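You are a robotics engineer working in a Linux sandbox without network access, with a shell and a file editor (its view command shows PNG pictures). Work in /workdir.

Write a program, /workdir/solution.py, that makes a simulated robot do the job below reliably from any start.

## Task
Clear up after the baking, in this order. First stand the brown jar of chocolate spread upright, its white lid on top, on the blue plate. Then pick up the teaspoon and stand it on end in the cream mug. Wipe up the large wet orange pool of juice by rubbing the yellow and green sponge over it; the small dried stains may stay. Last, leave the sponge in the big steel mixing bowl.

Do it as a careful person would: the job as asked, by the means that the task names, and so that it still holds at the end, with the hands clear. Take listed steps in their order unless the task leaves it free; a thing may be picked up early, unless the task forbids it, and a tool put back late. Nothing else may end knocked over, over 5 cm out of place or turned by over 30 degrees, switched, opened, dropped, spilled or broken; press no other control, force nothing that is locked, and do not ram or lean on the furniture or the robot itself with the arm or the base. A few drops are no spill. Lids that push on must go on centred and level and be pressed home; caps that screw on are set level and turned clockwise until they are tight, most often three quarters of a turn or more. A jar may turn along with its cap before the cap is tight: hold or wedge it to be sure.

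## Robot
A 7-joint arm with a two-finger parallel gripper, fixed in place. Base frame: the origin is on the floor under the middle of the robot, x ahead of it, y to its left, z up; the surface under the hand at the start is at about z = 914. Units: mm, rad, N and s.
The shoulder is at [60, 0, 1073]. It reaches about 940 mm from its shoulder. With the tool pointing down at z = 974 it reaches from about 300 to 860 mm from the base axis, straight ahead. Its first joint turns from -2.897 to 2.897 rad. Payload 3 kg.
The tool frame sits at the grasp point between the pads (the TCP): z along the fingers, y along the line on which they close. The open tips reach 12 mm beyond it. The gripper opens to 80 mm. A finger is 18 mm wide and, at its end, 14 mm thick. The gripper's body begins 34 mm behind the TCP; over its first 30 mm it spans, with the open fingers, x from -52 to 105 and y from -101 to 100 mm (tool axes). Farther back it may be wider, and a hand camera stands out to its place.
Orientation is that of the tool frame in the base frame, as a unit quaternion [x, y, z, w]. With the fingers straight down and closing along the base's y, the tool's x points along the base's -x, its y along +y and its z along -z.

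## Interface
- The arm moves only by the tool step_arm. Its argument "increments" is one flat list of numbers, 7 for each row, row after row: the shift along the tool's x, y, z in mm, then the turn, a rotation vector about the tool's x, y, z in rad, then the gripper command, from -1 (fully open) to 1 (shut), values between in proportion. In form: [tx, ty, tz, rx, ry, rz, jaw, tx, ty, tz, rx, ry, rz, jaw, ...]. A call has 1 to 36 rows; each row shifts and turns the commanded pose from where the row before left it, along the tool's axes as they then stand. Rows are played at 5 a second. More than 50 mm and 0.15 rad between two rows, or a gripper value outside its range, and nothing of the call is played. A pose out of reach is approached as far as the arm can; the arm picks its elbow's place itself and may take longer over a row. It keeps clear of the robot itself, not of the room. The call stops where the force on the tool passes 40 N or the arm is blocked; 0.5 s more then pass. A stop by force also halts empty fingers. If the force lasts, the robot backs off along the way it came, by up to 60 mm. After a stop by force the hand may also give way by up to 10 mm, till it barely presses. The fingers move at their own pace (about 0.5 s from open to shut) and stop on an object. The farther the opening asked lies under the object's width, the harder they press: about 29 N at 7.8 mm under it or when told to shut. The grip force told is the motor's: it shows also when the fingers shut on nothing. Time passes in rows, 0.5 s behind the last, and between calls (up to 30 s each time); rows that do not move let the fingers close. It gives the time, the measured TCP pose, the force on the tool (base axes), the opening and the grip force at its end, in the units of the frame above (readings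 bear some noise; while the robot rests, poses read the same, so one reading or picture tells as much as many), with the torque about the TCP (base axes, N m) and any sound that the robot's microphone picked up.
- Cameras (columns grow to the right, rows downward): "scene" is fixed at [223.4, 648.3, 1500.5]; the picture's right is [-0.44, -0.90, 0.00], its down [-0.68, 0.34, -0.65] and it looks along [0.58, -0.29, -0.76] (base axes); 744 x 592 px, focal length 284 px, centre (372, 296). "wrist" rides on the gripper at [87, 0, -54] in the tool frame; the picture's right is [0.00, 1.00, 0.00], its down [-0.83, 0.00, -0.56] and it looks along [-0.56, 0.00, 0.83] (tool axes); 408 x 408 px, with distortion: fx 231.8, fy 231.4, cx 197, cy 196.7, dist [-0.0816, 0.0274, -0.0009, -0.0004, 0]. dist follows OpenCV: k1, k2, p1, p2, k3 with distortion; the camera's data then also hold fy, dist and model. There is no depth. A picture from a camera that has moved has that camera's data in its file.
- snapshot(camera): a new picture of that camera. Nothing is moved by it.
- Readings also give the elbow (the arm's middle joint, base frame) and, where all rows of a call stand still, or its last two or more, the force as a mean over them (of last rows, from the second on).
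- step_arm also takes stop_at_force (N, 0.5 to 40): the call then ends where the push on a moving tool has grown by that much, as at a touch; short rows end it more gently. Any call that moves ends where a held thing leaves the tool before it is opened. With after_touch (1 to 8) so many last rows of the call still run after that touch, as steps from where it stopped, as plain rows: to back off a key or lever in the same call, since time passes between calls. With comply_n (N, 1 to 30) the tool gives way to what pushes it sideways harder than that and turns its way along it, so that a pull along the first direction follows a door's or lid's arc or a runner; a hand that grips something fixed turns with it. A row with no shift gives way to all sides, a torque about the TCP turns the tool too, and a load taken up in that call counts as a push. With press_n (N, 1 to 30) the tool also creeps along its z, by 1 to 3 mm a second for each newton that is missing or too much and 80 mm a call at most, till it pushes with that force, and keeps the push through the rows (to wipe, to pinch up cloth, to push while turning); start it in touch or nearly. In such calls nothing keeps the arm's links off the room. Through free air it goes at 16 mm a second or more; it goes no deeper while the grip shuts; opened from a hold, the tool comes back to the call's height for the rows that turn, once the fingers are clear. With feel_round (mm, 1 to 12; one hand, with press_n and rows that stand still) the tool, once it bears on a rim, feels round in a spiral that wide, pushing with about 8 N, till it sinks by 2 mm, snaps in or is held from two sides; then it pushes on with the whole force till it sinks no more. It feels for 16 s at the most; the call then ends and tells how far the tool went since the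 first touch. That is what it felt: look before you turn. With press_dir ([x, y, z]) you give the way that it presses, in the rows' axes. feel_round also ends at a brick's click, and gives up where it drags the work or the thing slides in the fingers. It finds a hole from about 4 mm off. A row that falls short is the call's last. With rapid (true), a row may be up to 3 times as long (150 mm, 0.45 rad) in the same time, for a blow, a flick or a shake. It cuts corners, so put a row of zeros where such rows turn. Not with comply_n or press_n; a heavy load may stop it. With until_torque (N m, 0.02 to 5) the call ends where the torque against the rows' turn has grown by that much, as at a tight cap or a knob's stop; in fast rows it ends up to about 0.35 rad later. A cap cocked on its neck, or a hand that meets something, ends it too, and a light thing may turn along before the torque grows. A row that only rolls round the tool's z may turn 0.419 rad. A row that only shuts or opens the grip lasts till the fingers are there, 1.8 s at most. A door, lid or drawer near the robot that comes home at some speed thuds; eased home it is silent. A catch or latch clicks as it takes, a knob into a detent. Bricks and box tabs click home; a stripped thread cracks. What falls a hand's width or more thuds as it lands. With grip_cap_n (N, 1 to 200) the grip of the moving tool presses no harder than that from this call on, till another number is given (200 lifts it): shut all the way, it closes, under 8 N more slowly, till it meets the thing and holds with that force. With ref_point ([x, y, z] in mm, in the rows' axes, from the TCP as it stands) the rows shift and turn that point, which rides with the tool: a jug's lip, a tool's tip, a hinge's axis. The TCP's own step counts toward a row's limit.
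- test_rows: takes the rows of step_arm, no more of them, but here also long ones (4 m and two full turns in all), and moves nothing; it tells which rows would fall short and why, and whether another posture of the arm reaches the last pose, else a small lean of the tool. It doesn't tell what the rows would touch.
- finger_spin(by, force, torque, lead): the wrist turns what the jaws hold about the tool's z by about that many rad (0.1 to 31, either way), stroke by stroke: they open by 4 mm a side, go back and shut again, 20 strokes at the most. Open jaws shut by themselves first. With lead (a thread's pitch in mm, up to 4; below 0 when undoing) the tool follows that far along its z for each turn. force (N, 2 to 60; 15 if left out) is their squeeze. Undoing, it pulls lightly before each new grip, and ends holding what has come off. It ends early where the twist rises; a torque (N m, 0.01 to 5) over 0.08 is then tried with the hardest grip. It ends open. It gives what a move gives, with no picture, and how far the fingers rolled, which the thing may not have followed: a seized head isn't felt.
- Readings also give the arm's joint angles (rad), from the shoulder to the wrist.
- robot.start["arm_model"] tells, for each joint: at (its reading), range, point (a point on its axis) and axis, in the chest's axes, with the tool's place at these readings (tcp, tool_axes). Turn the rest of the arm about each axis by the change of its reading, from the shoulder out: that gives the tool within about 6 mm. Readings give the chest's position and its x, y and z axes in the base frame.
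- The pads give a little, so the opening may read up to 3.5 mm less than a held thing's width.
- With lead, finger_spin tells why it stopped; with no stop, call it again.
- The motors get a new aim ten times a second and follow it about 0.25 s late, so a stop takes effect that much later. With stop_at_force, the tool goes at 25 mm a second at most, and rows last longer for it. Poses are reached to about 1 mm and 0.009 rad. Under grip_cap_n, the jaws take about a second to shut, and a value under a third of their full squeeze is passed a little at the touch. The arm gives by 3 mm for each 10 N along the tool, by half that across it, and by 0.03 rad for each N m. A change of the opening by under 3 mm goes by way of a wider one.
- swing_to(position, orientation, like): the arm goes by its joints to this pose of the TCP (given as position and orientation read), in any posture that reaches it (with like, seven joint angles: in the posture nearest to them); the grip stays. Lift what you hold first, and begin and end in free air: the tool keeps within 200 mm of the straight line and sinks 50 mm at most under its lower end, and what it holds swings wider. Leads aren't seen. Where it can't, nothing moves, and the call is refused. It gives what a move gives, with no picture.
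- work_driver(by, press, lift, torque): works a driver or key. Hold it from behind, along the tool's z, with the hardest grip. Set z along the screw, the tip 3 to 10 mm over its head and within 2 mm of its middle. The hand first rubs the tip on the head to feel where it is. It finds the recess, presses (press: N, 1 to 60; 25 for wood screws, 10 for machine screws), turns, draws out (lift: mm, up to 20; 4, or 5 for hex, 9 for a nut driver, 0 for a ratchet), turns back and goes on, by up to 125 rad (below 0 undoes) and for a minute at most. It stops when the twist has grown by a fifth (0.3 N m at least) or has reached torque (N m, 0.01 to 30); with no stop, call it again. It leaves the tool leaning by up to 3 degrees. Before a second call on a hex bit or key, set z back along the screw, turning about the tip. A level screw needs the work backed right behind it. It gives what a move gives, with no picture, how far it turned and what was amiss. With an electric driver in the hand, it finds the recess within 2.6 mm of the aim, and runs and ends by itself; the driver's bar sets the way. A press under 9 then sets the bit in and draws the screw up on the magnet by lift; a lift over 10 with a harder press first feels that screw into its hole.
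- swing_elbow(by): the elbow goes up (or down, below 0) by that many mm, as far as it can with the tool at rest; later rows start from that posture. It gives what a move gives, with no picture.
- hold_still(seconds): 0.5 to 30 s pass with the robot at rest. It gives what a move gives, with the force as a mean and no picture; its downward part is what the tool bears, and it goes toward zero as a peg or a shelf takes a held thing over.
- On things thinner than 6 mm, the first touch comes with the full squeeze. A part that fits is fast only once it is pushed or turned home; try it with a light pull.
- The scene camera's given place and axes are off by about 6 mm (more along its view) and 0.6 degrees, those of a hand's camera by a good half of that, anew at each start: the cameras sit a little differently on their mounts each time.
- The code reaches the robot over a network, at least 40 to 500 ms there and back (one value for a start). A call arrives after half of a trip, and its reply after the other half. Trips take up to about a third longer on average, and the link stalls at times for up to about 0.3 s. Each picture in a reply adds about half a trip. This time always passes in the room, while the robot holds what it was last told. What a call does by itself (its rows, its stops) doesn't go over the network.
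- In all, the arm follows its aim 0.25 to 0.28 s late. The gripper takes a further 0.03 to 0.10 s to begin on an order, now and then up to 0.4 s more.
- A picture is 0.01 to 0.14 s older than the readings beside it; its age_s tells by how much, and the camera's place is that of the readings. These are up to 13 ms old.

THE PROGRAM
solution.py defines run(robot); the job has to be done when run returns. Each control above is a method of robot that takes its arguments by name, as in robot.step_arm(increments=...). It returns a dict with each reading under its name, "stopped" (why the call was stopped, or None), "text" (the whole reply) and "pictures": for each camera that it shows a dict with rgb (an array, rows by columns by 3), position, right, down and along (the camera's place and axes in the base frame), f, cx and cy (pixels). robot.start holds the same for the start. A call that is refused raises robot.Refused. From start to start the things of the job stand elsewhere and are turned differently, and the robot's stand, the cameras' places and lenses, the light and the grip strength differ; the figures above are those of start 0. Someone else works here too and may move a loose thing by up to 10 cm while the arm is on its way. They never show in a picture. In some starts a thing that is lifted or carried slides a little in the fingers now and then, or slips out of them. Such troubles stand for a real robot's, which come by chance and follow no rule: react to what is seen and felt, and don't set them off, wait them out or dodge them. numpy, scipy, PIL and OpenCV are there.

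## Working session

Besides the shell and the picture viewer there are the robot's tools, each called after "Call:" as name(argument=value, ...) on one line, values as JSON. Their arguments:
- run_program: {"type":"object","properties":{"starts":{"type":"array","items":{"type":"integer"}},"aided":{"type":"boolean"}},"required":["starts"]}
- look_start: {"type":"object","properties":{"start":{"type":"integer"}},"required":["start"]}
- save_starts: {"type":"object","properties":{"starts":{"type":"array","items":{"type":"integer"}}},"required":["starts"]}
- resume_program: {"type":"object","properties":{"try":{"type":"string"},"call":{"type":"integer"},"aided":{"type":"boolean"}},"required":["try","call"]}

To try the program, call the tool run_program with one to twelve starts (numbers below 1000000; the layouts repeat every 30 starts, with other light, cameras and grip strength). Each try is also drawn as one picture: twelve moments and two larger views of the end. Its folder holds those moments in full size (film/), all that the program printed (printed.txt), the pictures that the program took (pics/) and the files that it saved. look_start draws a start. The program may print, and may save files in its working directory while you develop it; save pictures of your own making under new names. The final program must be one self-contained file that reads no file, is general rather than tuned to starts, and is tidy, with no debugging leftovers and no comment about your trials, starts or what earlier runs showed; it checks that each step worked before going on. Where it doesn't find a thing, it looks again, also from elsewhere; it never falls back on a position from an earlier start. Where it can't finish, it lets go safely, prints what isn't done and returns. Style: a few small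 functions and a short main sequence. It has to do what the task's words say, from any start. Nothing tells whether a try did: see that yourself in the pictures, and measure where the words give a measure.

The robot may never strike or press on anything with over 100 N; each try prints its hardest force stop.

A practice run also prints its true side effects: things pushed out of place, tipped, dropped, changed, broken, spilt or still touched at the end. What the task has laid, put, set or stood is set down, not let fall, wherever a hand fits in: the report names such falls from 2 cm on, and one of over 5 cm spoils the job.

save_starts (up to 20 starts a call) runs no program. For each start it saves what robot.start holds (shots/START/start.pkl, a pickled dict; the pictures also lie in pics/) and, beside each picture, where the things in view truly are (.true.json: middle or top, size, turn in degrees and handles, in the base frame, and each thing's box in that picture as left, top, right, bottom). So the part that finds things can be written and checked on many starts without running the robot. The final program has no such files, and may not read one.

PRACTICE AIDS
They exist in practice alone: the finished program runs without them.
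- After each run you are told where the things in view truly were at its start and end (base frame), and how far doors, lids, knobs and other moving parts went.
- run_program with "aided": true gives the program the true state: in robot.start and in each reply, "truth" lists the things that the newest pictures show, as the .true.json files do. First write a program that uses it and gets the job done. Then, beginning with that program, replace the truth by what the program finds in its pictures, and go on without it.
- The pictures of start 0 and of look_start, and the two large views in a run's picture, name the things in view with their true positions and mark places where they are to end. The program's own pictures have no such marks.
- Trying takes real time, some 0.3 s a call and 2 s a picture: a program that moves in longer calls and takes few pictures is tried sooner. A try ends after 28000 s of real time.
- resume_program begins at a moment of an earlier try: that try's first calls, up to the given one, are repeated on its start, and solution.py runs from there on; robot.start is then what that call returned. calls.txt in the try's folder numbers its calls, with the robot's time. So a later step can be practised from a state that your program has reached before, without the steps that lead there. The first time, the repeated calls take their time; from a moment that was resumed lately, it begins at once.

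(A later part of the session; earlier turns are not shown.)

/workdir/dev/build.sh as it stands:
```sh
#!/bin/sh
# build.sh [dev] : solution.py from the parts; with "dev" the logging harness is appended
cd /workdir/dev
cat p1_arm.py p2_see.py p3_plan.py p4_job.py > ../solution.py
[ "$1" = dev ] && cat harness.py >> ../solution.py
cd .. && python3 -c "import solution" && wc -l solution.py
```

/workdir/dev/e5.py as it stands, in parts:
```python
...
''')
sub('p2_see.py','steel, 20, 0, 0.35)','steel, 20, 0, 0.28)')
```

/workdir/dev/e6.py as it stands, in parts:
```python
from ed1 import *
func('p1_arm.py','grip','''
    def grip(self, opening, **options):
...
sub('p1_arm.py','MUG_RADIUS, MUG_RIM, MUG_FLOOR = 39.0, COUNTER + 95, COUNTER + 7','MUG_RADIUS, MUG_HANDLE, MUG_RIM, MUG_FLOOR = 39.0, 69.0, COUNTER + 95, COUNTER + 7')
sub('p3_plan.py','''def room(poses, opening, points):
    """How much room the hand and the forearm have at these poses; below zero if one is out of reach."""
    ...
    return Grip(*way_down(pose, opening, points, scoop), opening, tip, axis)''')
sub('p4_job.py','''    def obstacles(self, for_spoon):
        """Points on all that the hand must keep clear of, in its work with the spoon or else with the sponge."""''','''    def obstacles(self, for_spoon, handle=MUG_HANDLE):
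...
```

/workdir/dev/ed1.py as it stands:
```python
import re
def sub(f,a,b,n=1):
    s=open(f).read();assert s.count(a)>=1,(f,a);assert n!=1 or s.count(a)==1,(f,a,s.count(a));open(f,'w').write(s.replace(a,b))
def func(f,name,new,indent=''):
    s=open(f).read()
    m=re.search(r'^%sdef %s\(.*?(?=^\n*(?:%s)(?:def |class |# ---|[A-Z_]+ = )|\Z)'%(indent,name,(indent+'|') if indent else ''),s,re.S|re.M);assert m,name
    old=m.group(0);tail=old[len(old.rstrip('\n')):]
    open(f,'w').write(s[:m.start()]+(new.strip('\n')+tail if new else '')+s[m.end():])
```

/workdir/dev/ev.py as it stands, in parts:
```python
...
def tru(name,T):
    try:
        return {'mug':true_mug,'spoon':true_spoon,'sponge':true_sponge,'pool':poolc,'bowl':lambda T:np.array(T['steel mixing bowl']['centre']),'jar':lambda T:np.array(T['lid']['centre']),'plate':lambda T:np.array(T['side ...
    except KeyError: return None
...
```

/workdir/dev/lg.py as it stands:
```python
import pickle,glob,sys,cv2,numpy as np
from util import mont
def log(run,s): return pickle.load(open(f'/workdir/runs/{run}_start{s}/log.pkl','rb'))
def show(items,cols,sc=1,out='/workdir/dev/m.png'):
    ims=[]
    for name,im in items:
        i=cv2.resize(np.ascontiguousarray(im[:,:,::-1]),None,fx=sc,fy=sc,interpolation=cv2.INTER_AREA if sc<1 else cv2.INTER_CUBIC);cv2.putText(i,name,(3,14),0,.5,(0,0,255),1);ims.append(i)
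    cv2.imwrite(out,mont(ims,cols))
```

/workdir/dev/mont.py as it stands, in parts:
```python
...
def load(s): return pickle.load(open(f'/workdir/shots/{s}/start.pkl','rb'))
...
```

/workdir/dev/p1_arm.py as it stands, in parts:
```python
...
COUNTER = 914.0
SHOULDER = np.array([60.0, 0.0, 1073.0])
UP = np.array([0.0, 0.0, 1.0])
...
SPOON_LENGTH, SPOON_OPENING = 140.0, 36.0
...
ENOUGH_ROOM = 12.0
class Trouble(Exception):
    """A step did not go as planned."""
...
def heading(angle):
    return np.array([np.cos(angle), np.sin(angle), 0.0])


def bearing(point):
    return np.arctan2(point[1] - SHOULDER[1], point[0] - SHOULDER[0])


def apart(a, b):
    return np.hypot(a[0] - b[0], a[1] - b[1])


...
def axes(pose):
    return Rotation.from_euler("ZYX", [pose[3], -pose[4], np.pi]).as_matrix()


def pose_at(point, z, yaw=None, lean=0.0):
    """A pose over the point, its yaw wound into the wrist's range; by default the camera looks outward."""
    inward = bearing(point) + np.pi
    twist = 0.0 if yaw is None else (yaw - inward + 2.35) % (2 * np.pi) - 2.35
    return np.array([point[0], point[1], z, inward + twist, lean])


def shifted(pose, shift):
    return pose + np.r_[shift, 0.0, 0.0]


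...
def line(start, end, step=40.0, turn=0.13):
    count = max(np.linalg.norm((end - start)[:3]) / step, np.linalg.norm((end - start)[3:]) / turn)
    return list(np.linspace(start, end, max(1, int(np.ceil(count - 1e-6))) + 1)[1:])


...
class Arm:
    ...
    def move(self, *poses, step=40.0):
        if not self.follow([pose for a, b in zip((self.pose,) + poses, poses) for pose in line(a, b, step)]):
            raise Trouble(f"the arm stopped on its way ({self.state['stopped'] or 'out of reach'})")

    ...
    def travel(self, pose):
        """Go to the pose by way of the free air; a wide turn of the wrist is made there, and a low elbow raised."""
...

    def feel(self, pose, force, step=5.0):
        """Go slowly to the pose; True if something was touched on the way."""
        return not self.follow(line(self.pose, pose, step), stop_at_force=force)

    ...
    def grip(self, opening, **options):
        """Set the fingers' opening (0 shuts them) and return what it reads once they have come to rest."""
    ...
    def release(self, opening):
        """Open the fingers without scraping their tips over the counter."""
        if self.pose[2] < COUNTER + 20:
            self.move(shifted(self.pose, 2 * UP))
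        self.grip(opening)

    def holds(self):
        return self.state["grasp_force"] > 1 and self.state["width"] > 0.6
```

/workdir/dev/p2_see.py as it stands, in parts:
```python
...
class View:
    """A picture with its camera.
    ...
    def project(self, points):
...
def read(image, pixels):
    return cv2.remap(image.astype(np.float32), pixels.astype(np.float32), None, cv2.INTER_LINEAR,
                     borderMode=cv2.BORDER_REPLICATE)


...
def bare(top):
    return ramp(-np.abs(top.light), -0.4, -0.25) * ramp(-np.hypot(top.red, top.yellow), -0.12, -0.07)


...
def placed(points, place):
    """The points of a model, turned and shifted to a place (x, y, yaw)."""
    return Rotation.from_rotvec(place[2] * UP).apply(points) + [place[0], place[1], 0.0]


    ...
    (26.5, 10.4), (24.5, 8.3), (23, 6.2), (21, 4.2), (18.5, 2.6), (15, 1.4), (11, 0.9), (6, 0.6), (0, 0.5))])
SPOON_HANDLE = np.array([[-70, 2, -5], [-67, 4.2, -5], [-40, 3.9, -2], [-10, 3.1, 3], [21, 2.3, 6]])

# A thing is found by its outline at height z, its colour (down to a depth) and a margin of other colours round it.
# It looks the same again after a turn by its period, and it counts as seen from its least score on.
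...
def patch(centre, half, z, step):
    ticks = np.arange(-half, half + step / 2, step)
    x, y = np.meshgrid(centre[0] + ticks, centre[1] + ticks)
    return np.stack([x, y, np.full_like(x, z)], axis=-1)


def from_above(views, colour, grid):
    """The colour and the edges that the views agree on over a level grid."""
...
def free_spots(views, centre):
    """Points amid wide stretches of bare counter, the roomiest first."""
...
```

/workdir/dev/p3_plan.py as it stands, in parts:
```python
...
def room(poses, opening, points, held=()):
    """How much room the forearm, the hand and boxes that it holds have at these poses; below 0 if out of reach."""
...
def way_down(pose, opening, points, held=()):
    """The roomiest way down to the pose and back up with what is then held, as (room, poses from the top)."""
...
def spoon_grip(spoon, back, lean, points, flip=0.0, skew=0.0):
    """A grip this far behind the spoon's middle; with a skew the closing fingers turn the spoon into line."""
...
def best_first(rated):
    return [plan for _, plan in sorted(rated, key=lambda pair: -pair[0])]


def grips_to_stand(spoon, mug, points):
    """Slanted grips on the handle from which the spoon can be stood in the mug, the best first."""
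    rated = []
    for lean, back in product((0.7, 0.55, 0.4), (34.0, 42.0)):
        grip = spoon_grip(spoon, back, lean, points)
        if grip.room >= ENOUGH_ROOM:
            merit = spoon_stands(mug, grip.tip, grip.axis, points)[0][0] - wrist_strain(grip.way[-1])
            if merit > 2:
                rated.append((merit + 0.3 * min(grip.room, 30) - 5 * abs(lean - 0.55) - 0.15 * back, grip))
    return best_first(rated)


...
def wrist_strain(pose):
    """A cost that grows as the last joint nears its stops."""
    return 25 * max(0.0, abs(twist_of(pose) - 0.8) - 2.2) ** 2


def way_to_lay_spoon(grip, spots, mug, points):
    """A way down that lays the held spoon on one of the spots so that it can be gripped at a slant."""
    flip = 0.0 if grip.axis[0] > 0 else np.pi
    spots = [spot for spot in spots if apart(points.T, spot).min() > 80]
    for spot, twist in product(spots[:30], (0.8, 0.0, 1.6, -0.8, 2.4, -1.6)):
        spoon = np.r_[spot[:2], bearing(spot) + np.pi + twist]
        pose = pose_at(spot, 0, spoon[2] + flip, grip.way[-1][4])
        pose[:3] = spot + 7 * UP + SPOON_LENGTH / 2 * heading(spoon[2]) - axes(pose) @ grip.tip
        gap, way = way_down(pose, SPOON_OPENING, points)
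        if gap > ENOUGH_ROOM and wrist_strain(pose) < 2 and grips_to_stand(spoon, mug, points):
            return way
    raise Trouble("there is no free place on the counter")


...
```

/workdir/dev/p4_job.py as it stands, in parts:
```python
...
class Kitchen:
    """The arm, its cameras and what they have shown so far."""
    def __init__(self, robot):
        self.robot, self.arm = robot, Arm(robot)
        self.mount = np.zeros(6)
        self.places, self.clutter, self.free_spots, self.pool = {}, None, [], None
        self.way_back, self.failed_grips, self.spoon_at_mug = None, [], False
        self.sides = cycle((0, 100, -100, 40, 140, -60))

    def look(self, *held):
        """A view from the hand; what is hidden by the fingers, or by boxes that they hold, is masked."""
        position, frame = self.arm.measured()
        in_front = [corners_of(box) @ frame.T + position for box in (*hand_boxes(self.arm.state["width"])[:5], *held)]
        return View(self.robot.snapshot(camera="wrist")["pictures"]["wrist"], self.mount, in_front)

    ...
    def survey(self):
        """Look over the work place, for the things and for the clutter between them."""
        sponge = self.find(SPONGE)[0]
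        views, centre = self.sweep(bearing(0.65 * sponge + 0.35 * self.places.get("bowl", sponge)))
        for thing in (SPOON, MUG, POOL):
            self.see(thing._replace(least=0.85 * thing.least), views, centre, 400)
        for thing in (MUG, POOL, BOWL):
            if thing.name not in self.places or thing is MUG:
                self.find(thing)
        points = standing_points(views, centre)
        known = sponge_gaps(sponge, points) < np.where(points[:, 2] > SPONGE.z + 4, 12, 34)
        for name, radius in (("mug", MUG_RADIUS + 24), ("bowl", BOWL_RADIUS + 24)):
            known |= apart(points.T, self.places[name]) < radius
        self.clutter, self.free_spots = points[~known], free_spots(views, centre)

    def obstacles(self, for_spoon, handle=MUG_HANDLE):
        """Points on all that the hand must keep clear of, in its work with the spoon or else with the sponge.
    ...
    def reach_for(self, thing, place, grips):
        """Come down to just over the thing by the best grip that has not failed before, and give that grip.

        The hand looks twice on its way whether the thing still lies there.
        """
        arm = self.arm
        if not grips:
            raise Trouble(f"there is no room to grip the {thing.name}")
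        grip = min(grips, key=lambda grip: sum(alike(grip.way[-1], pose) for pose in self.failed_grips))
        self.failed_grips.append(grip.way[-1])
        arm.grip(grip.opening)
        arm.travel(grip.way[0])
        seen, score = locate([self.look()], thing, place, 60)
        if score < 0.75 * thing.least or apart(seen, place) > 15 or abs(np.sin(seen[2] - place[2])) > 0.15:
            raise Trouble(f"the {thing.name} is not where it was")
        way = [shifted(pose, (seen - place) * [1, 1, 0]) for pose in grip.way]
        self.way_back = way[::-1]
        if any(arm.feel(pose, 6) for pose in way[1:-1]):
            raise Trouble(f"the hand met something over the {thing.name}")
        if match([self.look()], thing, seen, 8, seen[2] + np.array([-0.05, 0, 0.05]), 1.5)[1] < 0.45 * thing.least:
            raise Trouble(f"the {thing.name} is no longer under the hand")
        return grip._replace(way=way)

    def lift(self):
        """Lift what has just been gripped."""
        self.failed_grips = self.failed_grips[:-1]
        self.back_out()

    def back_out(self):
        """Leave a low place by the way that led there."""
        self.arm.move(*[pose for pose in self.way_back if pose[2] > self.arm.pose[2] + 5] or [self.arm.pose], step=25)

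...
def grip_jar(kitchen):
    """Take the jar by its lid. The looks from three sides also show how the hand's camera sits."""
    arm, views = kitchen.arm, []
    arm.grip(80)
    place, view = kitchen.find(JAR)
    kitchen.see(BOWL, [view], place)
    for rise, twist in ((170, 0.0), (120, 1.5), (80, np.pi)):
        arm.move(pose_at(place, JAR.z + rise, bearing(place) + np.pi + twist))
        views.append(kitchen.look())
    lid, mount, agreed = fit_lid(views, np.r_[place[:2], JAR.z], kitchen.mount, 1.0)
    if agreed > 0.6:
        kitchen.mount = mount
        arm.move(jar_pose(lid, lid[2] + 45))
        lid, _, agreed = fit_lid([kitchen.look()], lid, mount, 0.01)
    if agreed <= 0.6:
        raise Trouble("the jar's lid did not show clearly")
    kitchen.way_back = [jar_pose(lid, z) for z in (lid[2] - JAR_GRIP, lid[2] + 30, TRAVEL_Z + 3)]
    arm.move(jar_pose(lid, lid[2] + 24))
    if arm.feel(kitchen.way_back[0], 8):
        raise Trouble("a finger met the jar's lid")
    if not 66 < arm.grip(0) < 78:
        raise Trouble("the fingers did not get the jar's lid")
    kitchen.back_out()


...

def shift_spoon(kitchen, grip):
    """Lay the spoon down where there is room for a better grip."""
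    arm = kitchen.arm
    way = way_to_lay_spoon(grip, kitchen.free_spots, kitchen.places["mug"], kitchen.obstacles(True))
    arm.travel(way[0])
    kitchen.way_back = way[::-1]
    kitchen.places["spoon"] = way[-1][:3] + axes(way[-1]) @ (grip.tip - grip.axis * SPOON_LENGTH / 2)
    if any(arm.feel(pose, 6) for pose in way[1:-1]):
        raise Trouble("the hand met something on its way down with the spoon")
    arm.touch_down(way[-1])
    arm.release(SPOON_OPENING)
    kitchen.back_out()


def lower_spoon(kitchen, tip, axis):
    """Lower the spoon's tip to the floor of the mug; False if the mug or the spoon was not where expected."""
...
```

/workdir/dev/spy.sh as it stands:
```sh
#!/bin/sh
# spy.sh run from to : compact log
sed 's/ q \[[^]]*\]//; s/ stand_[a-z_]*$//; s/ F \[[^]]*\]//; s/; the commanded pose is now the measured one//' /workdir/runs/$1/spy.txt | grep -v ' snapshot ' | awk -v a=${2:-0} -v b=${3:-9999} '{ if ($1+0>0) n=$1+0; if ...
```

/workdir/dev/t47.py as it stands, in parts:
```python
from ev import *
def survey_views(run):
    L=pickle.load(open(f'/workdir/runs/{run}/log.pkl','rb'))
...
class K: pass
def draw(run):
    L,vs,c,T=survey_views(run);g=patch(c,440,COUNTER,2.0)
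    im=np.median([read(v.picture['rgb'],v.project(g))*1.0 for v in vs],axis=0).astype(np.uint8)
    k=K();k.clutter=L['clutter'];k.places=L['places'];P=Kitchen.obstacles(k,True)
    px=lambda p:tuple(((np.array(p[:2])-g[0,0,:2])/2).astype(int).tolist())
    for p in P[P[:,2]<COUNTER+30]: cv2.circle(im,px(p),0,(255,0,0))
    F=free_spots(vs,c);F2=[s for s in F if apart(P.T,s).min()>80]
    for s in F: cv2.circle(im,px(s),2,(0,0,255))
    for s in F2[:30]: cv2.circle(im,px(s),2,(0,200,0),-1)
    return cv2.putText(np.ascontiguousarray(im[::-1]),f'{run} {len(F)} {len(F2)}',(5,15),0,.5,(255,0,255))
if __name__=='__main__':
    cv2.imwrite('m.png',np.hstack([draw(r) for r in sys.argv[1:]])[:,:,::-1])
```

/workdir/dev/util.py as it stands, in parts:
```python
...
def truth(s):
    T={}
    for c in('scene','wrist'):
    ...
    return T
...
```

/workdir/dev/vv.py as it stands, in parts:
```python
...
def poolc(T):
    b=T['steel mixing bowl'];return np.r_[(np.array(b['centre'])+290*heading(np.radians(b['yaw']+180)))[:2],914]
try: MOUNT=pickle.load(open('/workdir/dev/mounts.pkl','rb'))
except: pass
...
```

View /workdir/dev/m.png

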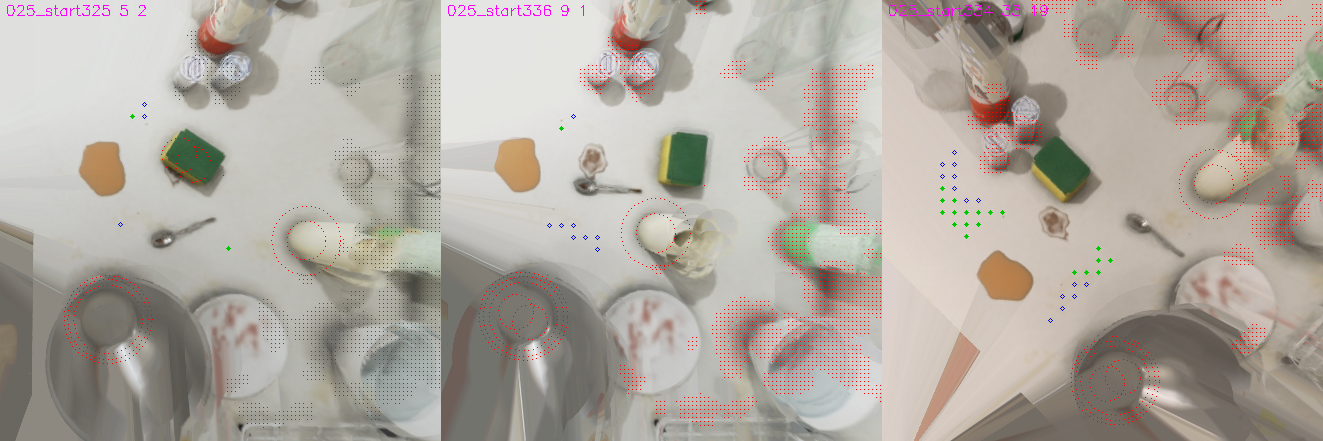

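```bash
cd /workdir/dev && cat > e7.py <<'E'
from ed1 import *
func('p2_see.py','free_spots','''
def bare_counter(views, centre, spoon):
    """Spots within easy reach where the counter is bare but for the spoon, and the border of the bare stretches."""
    grid = patch(centre, 440, COUNTER, 3.0)
    seen = from_above(views, lambda top: np.ones_like(top.light), grid)[0]
    colour, edges = from_above(views, bare, grid)
    free = (seen > 0.5) & (colour > 0.85 * seen) & (np.abs(edges) < 0.3 * seen)
    if spoon is not None:
        free |= cKDTree(placed(SPOON_LINE, spoon)[:, :2]).query(grid[..., :2])[0] < 22
    free = ndimage.median_filter(free, 5)
    spots = grid[::7, ::7][ndimage.binary_erosion(free, iterations=8)[::7, ::7]]
    near = (np.abs(apart(spots.T, SHOULDER) - 505) < 175) & (np.abs(bearing(spots.T)) < 1.75)
    return spots[near], grid[free & ~ndimage.binary_erosion(free)]
''')
sub('p2_see.py','''[-10, 3.1, 3], [21, 2.3, 6]])
''','''[-10, 3.1, 3], [21, 2.3, 6]])
SPOON_LINE = np.linspace([-65, 0, 0], [60, 0, 0], 11)
''')
func('p3_plan.py','way_to_lay_spoon','''
def way_to_lay_spoon(grip, spots, border, mug, points):
    """A way down that lays the held spoon on one of the spots, within the border, for a grip at a slant."""
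    flip, others = 0.0 if grip.axis[0] > 0 else np.pi, cKDTree(np.r_[border, points][:, :2])
    places = [np.r_[spot[:2], bearing(spot) + np.pi + twist] for twist in np.arange(-1.6, 2.9, 0.4) for spot in spots]
    gaps = [others.query(placed(SPOON_LINE, place)[:, :2])[0].min() for place in places]
    rated = [(min(gap, 60) - 4 * abs(place[2] - bearing(place) - np.pi - 0.6), place)
             for gap, place in zip(gaps, places) if gap > 25]
    for needed, spoon in product((2 * ENOUGH_ROOM, ENOUGH_ROOM), best_first(rated)):
        pose = pose_at(spoon, 0, spoon[2] + flip, grip.way[-1][4])
        pose[:3] = np.r_[spoon[:2], COUNTER + 7] + SPOON_LENGTH / 2 * heading(spoon[2]) - axes(pose) @ grip.tip
        if wrist_strain(pose) < 2 and room([pose], SPOON_OPENING, points) > needed:
            gap, way = way_down(pose, SPOON_OPENING, points)
            if gap > ENOUGH_ROOM and any(regrip.room > needed for regrip in grips_to_stand(spoon, mug, points)):
                return way
    raise Trouble("there is no free place on the counter")
''')
sub('p4_job.py','self.places, self.clutter, self.free_spots, self.pool = {}, None, [], None','self.places, self.clutter, self.bare, self.pool = {}, None, None, None')
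sub('p4_job.py','self.clutter, self.free_spots = points[~known], free_spots(views, centre)','self.clutter, self.bare = points[~known], bare_counter(views, centre, self.places.get("spoon"))')
sub('p4_job.py','way_to_lay_spoon(grip, kitchen.free_spots, ','way_to_lay_spoon(grip, *kitchen.bare, ')
sub('p4_job.py','the hand met something on its way down with the spoon','the hand was stopped on its way down with the spoon')
E
python3 e7.py && cat > t48.py <<'E'
from t47 import *
import glob
def one(run,pic=False):
    L,vs,c,T=survey_views(run)
    if L['clutter'] is None or len(L['places'])<5: return
    k=K();k.clutter=L['clutter'];k.places=dict(L['places']);k.places['sponge']=tru('sponge',T);P=Kitchen.obstacles(k,True)
    sp=tru('spoon',T);m=k.places['mug'];spots,border=bare_counter(vs,c,sp);res=[];ways=[]
    for lean,flip in ((0,0),(0.3,np.pi),(-.3,0)):
        g=spoon_grip(sp,28,lean,P,flip);t=time.time()
        try:
            w=way_to_lay_spoon(g,spots,border,m,P);p=w[-1];a=axes(p)@g.axis;s=np.r_[(p[:3]+axes(p)@g.tip-70*a)[:2],np.arctan2(a[1],a[0])]
            gap=cKDTree(np.r_[border,P][:,:2]).query(placed(SPOON_LINE,s)[:,:2])[0].min()
            res.append(f'{gap:.0f}/{max(x.room for x in grips_to_stand(s,m,P)):.0f}/{time.time()-t:.0f}s');ways.append(s)
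        except Trouble: res.append(f'NONE/{time.time()-t:.0f}s')
    if not pic: return len(spots),res
    g=patch(c,440,COUNTER,2.0);im=np.median([read(v.picture['rgb'],v.project(g))*1.0 for v in vs],axis=0).astype(np.uint8)
    px=lambda p:tuple(((np.array(p[:2])-g[0,0,:2])/2).astype(int).tolist())
    for p in P[P[:,2]<COUNTER+30]: cv2.circle(im,px(p),0,(255,0,0))
    for p in border: cv2.circle(im,px(p),0,(0,150,0))
    for s in spots: cv2.circle(im,px(s),1,(0,0,255))
    for s in ways: l=placed(SPOON_LINE,s);cv2.arrowedLine(im,px(l[0]),px(l[-1]),(255,0,255),2)
    return cv2.putText(np.ascontiguousarray(im[::-1]),f'{run} {len(spots)} {res}',(5,15),0,.4,(255,0,255))
if __name__=='__main__':
    if len(sys.argv)>1:
        ims=[one(r,True) for r in sys.argv[1:]];cv2.imwrite('m.png',np.vstack([np.hstack(ims[k:k+3]) for k in range(0,len(ims),3)])[:,:,::-1])
    else:
        for d in sorted(glob.glob('/workdir/runs/02[345]_start*')+glob.glob('/workdir/runs/016_start*')):
            r=one(d.split('/')[-1])
            if r: print(d.split('start')[-1],r[0],*r[1],end=' | ',flush=True)
E
time python3 t48.py 025_start325 025_start336 025_start334 025_start329 025_start333 024_start323
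```

```text
real	0m33.540s
user	0m33.390s
sys	0m0.264s
```

View /workdir/dev/m.png

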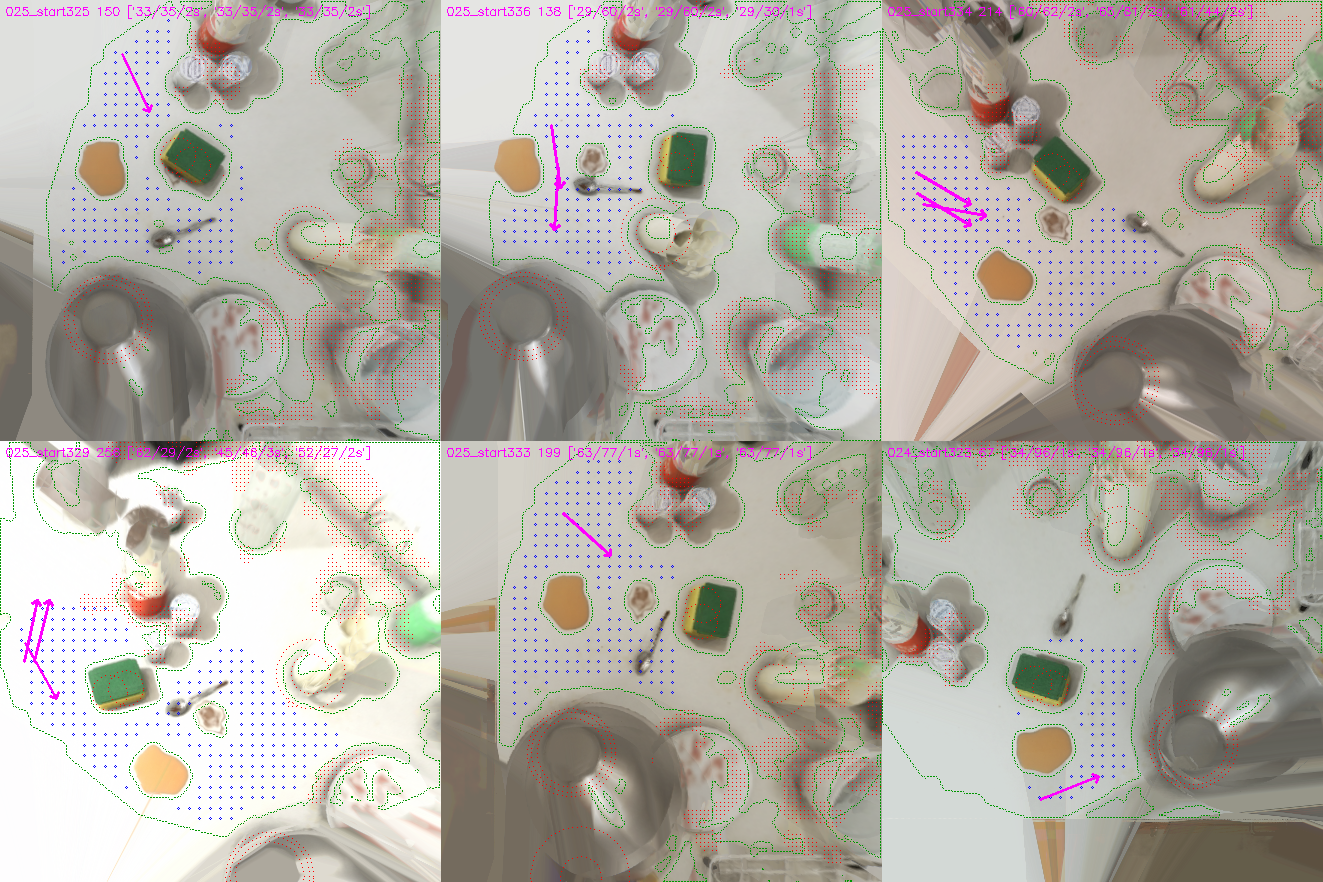

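```bash
cd /workdir/dev && cat > t49.py <<'E'
from vv import *
ims=[]
for s in (23,29,25):
    st=load(s);p=st['pictures']['scene'];v=View(p);T=truth(s);T=T if isinstance(T,dict) else {x['name']:x for x in T}
    b=T['steel mixing bowl'];c=np.array(b['centre']);a=np.radians(b['yaw']+90)
    u,w=np.meshgrid(np.arange(-300,600,3.),np.arange(1100,-600,-3.));g=c*[1,1,0]+914*UP+u[...,None]*heading(a)+w[...,None]*heading(a+np.pi/2)
    im=read(p['rgb'],v.project(g)).astype(np.uint8).copy()
    for k in range(-400,1100,200): cv2.putText(im,str(k),(0,(1100-k)//3),0,.4,(255,0,255));cv2.line(im,(30,(1100-k)//3),(40,(1100-k)//3),(255,0,255))
    cv2.line(im,(100,0),(100,600),(0,255,0));ims.append(im)
cv2.imwrite('m.png',np.hstack(ims)[:,:,::-1])
E
python3 t49.py
```

```text
(no output)
```

View /workdir/dev/m.png

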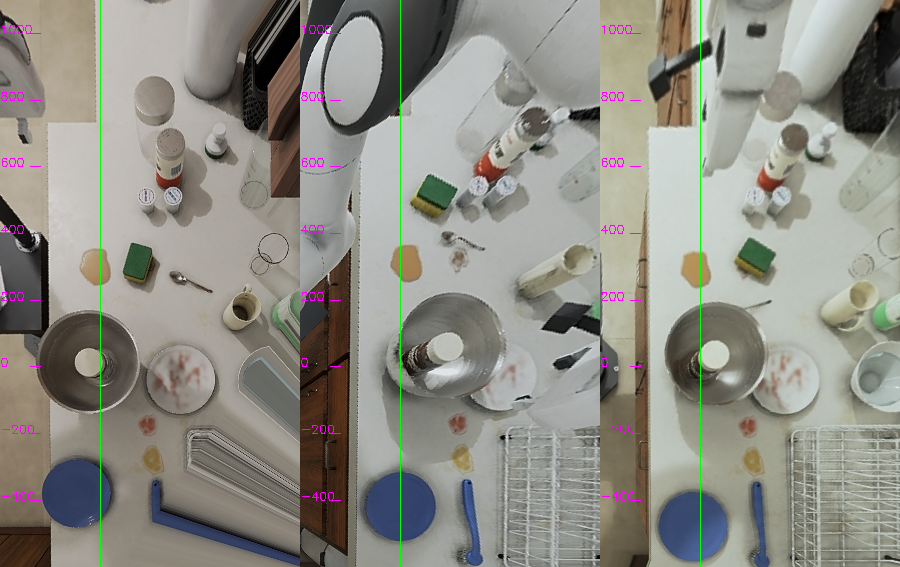

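```bash
cd /workdir/dev && cat > e8.py <<'E'
from ed1 import *
sub('p3_plan.py','''    places = [np.r_[spot[:2], bearing(spot) + np.pi + twist] for twist in np.arange(-1.6, 2.9, 0.4) for spot in spots]
    gaps = [others.query(placed(SPOON_LINE, place)[:, :2])[0].min() for place in places]
    rated = [(min(gap, 60) - 4 * abs(place[2] - bearing(place) - np.pi - 0.6), place)
             for gap, place in zip(gaps, places) if gap > 25]
''','''    rated = []
    for spot, twist in product(spots, np.arange(-1.6, 2.9, 0.4)):
        spoon = np.r_[spot[:2], bearing(spot) + np.pi + twist]
        gap = others.query(placed(SPOON_LINE, spoon)[:, :2])[0].min()
        if gap > 25:
            rated.append((min(gap, 50) - 3 * abs(twist - 0.6) - 0.07 * apart(spot, grip.way[-1]), spoon))
''')
sub('p2_see.py','- 505) < 175)','- 520) < 160)')
func('p4_job.py','shift_spoon','''
def shift_spoon(kitchen, grip):
    """Lay the spoon down where there is room for a better grip."""
    arm = kitchen.arm
    way = way_to_lay_spoon(grip, *kitchen.bare, kitchen.places["mug"], kitchen.obstacles(True))
    kitchen.bare = kitchen.bare._replace(spots=[spot for spot in kitchen.bare.spots if apart(spot, way[-1]) > 30])
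    arm.travel(way[0])
    kitchen.places["spoon"] = way[-1][:3] + axes(way[-1]) @ (grip.tip - grip.axis * SPOON_LENGTH / 2)
    met = any(arm.feel(pose, 6) for pose in way[1:-1])
    if met or not (arm.feel(shifted(way[-1], 4 * UP), 3) or arm.feel(shifted(way[-1], -5 * UP), 3, 1.5)):
        arm.retrace(way[::-1])
        raise Trouble("the spoon did not touch down on the counter")
    arm.release(SPOON_OPENING)
    arm.retrace(way[::-1])
''')
sub('p4_job.py','''    kitchen.bare = kitchen.bare._replace(spots=[spot for spot in kitchen.bare.spots if apart(spot, way[-1]) > 30])
''','')
sub('p4_job.py','''        arm.retrace(way[::-1])
        raise Trouble("the spoon did not touch''','''        kitchen.spots = kitchen.spots[apart(kitchen.spots.T, kitchen.places["spoon"]) > 40 * arm.holds()]
        arm.retrace(way[::-1])
        raise Trouble("the spoon did not touch''')
sub('p4_job.py','*kitchen.bare, ','kitchen.spots, kitchen.border, ')
sub('p4_job.py','self.places, self.clutter, self.bare, self.pool = {}, None, None, None','self.places, self.clutter, self.spots, self.border, self.pool = {}, None, None, None, None')
sub('p4_job.py','''self.clutter, self.bare = points[~known], bare_counter(views, centre, self.places.get("spoon"))''','''self.clutter = points[~known]
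        self.spots, self.border = bare_counter(views, centre, self.places.get("spoon"))''')
func('p4_job.py','back_out','','    ')
sub('p4_job.py','self.back_out()','self.arm.retrace(self.way_back)',2)
sub('p4_job.py','kitchen.back_out()','arm.retrace(kitchen.way_back)')
sub('p1_arm.py','''    def feel(self''','''    def retrace(self, way_back):
        """Leave a low place by the way that led there."""
        self.move(*[pose for pose in way_back if pose[2] > self.pose[2] + 5] or [self.pose], step=25)

    def feel(self''')
E
python3 e8.py; sed -n '/def lift/,/^def grip_jar/p;/^def shift_spoon/,/^def lower/p' p4_job.py; time python3 t48.py
```

```text
    def lift(self):
        """Lift what has just been gripped."""
        self.failed_grips = self.failed_grips[:-1]
        self.arm.retrace(self.way_back)


    def let_go(self):
        """Put what the hand holds back where it was taken, and get the hand clear."""
        arm = self.arm
        if arm.holds():
            if apart(arm.pose, self.way_back[0]) > 10 or arm.pose[2] > self.way_back[-1][2]:
                arm.travel(self.way_back[-1])
            any(arm.feel(pose, 4) for pose in self.way_back[::-1] if pose[2] < arm.pose[2])
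            arm.release(max(SPOON_OPENING, 4 * arm.state["width"]))
        else:
            arm.release(max(30, arm.state["width"]))
        if self.way_back and apart(arm.pose, self.way_back[0]) < 60:
            self.arm.retrace(self.way_back)


def grip_jar(kitchen):
def shift_spoon(kitchen, grip):
    """Lay the spoon down where there is room for a better grip."""
    arm = kitchen.arm
    way = way_to_lay_spoon(grip, kitchen.spots, kitchen.border, kitchen.places["mug"], kitchen.obstacles(True))
    arm.travel(way[0])
    kitchen.places["spoon"] = way[-1][:3] + axes(way[-1]) @ (grip.tip - grip.axis * SPOON_LENGTH / 2)
    met = any(arm.feel(pose, 6) for pose in way[1:-1])
    if met or not (arm.feel(shifted(way[-1], 4 * UP), 3) or arm.feel(shifted(way[-1], -5 * UP), 3, 1.5)):
        kitchen.spots = kitchen.spots[apart(kitchen.spots.T, kitchen.places["spoon"]) > 40 * arm.holds()]
        arm.retrace(way[::-1])
        raise Trouble("the spoon did not touch down on the counter")
    arm.release(SPOON_OPENING)
    arm.retrace(way[::-1])


def lower_spoon(kitchen, tip, axis):
141 176 34/42/2s 32/69/2s 32/69/2s | 142 215 53/35/2s 53/35/2s 53/35/2s | 143 67 49/28/0s 30/31/1s 30/31/1s | 144 215 69/26/2s 48/25/1s 48/25/2s | 145 147 32/43/3s 32/43/2s 36/18/2s | 146 187 45/30/2s 44/51/2s 45/30/2s | 147 165 54/78/2s 54/78/2s 54/78/2s | 148 190 54/73/2s 61/69/2s 61/69/2s | 150 224 54/24/1s 55/82/2s 55/82/2s | 151 204 54/66/2s 54/66/2s 54/66/2s | 152 141 48/24/1s 30/52/5s 32/38/3s | 149 267 48/30/2s 48/47/2s 52/39/2s | 222 205 65/34/2s 56/46/1s 56/46/1s | 225 200 51/77/2s 51/77/2s 51/77/2s | 226 153 56/78/1s 56/78/1s 56/78/1s | 235 149 26/28/2s 33/15/1s 33/15/2s | 255 199 51/83/2s 54/25/1s 54/25/1s | 262 228 41/36/1s 50/43/2s 32/25/2s | 270 221 56/24/1s 56/81/2s 56/81/2s | 275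 83 44/28/2s 40/24/1s 40/24/1s | 283 206 57/27/2s 41/45/2s 41/45/3s | 288 191 61/33/3s 55/89/3s 55/89/3s | 35 90 33/49/3s 35/32/3s 33/49/2s | 320 102 51/54/0s 51/54/0s 51/54/0s | 321 159 39/56/1s 30/35/1s 37/43/2s | 322 234 40/37/1s 58/44/1s 58/44/2s | 323 67 28/27/1s 34/96/1s 34/96/1s | 324 227 54/26/2s 54/26/1s 54/26/1s | 325 146 31/61/3s 28/32/2s 37/18/2s | 326 193 53/28/2s 44/77/2s 53/28/2s | 327 163 49/76/2s 49/76/2s 49/76/2s | 328 197 57/69/2s 57/61/2s 57/61/2s | 329 257 49/29/1s 31/76/2s 51/40/2s | 330 211 55/81/3s 55/81/2s 55/81/2s | 331 193 39/42/2s 53/73/2s 53/73/2s | 325 142 31/25/2s 33/35/2s 33/35/3s | 329 251 50/25/1s 31/75/4s 52/38/3s | 331 197 51/71/1s 53/75/2s 53/75/2s | 332 145 49/25/1s 34/51/3s 34/38/3s | 333 189 51/62/2s 50/66/2s 50/66/2s | 334 204 53/30/2s 42/29/2s 42/29/2s | 335 86 42/29/2s 39/25/2s 39/25/1s | 336 132 29/60/2s 29/60/1s 29/30/1s | 337 190 53/29/2s 47/80/2s 53/29/2s | 338 122 45/31/1s 45/31/1s 45/31/1s | 339 204 44/34/1s 31/38/2s 48/25/3s | 340 188 48/28/1s 48/28/1s 48/28/1s | 
real	4m19.467s
user	4m18.565s
sys	0m0.907s
```

```bash
cd /workdir/dev && cat > e9.py <<'E'
from ed1 import *
func('p4_job.py','shift_spoon','''
def shift_spoon(kitchen, grip):
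    """Lay the spoon down where there is room for a better grip."""
    arm = kitchen.arm
    way = way_to_lay_spoon(grip, kitchen.spots, kitchen.border, kitchen.places["mug"], kitchen.obstacles(True))
    arm.travel(way[0])
    spot = kitchen.places["spoon"] = way[-1][:3] + axes(way[-1]) @ (grip.tip - grip.axis * SPOON_LENGTH / 2)
    if not any(arm.feel(pose, 6) for pose in way[1:-1]) and not arm.feel(shifted(way[-1], -5 * UP), 3, 1.5):
        kitchen.spots = kitchen.spots[apart(kitchen.spots.T, spot) > 60]
        arm.retrace(way[::-1])
        raise Trouble("the spoon did not touch down on the counter")
    arm.release(SPOON_OPENING)
    arm.retrace(way[::-1])
''')
sub('p4_job.py','''        self.arm.retrace(self.way_back)


    def let_go''','''        self.arm.retrace(self.way_back)

    def let_go''')
sub('p4_job.py','''            self.arm.retrace(self.way_back)


def grip_jar''','''            arm.retrace(self.way_back)


def grip_jar''')
E
python3 e9.py; cd ..; sh dev/build.sh dev; sh dev/spy.sh 025_start331 66 112 | cut -c1-130 | grep -v "feel reach_for"
```

```text
1230 solution.py
67 step_ 110.3 [481, 347, 1213] w 51.0 0.0 @ move travel find grip_spoon
   # locate spoon n=1 [479.22 345.32   3.5 ] score 0.71 err 1
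   # locate sponge n=1 [379.   563.     1.13] score 0.92 err 3
   # grips_to_stand 0 
   # grips_to_shift 2 (array([521.36, 361.1 , 929.12,   6.99,  -0.3 ]), 8, 39.675)
69 step_ 115.5 [480, 346, 1213] w 40.0 0.0 @ grip reach_for grip_spoon
70 step_ 117.0 [453, 322, 1200] w 40.0 0.0 @ move travel reach_for grip_spoon
71 swing 122.0 [454, 324, 1199] w 40.0 0.1 @ swing travel reach_for grip_spoon
72 step_ 125.2 [545, 404, 1038] w 40.0 0.0 @ move travel reach_for grip_spoon
   # locate spoon n=1 [491.72 349.32   3.53] score 0.53 err 12
   # match spoon off [7.5 3. ] score 0.43
78 step_ 134.9 [534, 365, 933] w 40.0 0.1 @ feel touch_down grip_spoon
79 step_ 136.8 [534, 366, 928] w 40.0 0.1 TOUCH @ feel touch_down grip_spoon
80 step_ 138.2 [534, 366, 929] w 30.0 0.1 @ grip grip_spoon
81 step_ 139.5 [534, 365, 929] w 20.0 0.1 @ grip grip_spoon
82 step_ 140.9 [534, 366, 930] w 0.0 28.5 @ grip grip_spoon
83 step_ 141.8 [534, 366, 930] w 0.0 28.7 @ move release grip_spoon
84 step_ 143.6 [534, 365, 931] w 39.9 0.1 @ grip release grip_spoon
   # TROUBLE the fingers did not get the spoon's handle
85 step_ 144.6 [533, 365, 931] w 39.9 0.1 @ move release let_go
86 step_ 145.9 [533, 366, 932] w 40.1 0.0 @ grip release let_go
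87 step_ 148.1 [557, 407, 1038] w 40.1 0.0 @ move back_out let_go
88 step_ 150.8 [457, 325, 1199] w 40.1 0.1 @ move travel sweep guesses find grip_spoon
89 swing 156.1 [455, 323, 1199] w 40.1 0.0 @ swing travel sweep guesses find grip_spoon
90 step_ 158.0 [400, 171, 1239] w 40.1 0.0 @ move travel sweep guesses find grip_spoon
92 step_ 160.2 [513, 253, 1229] w 40.1 0.1 @ move travel sweep guesses find grip_spoon
94 step_ 162.1 [406, 286, 1267] w 40.1 0.1 @ move travel sweep guesses find grip_spoon
96 step_ 164.1 [396, 397, 1228] w 40.1 0.1 @ move travel sweep guesses find grip_spoon
98 step_ 166.2 [296, 297, 1240] w 40.1 0.0 @ move travel sweep guesses find grip_spoon
   # locate spoon n=5 [466.21 352.92   3.77] score 0.55 err 2
100 step_ 170.6 [468, 354, 1214] w 40.1 0.0 @ move travel find grip_spoon
   # locate spoon n=1 [465.71 355.42   3.77] score 0.71 err 1
   # locate sponge n=1 [379.  563.    1.1] score 0.92 err 3
   # grips_to_stand 0 
   # grips_to_shift 5 (array([502.11, 381.87, 929.12,   3.77,   0.3 ]), 6, 36.0)
102 step_ 175.7 [466, 354, 1215] w 35.9 0.0 @ grip reach_for grip_spoon
103 step_ 179.1 [551, 381, 1041] w 35.9 0.2 @ move travel reach_for grip_spoon
   # locate spoon n=1 [466.71 355.42   3.77] score 0.69 err 1
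   # match spoon off [3.  1.5] score 0.65
109 step_ 188.8 [503, 382, 933] w 35.9 0.1 @ feel touch_down grip_spoon
110 step_ 190.9 [503, 382, 929] w 35.9 0.1 TOUCH @ feel touch_down grip_spoon
111 step_ 192.2 [503, 382, 929] w 25.9 0.0 @ grip grip_spoon
112 step_ 193.6 [503, 382, 929] w 15.8 0.1 @ grip grip_spoon
```

```bash
cd /workdir/dev && python3 - <<'E'
from ed1 import *
sub('p4_job.py','''        way = [shifted(pose, (seen - place) * [1, 1, 0]) for pose in grip.way]
''','''        across = heading(place[2] + np.pi / 2)
        way = [shifted(pose, (seen - place) @ across * across) for pose in grip.way]
''')
E
cd ..; sh dev/build.sh dev
```

```text
1231 solution.py
```

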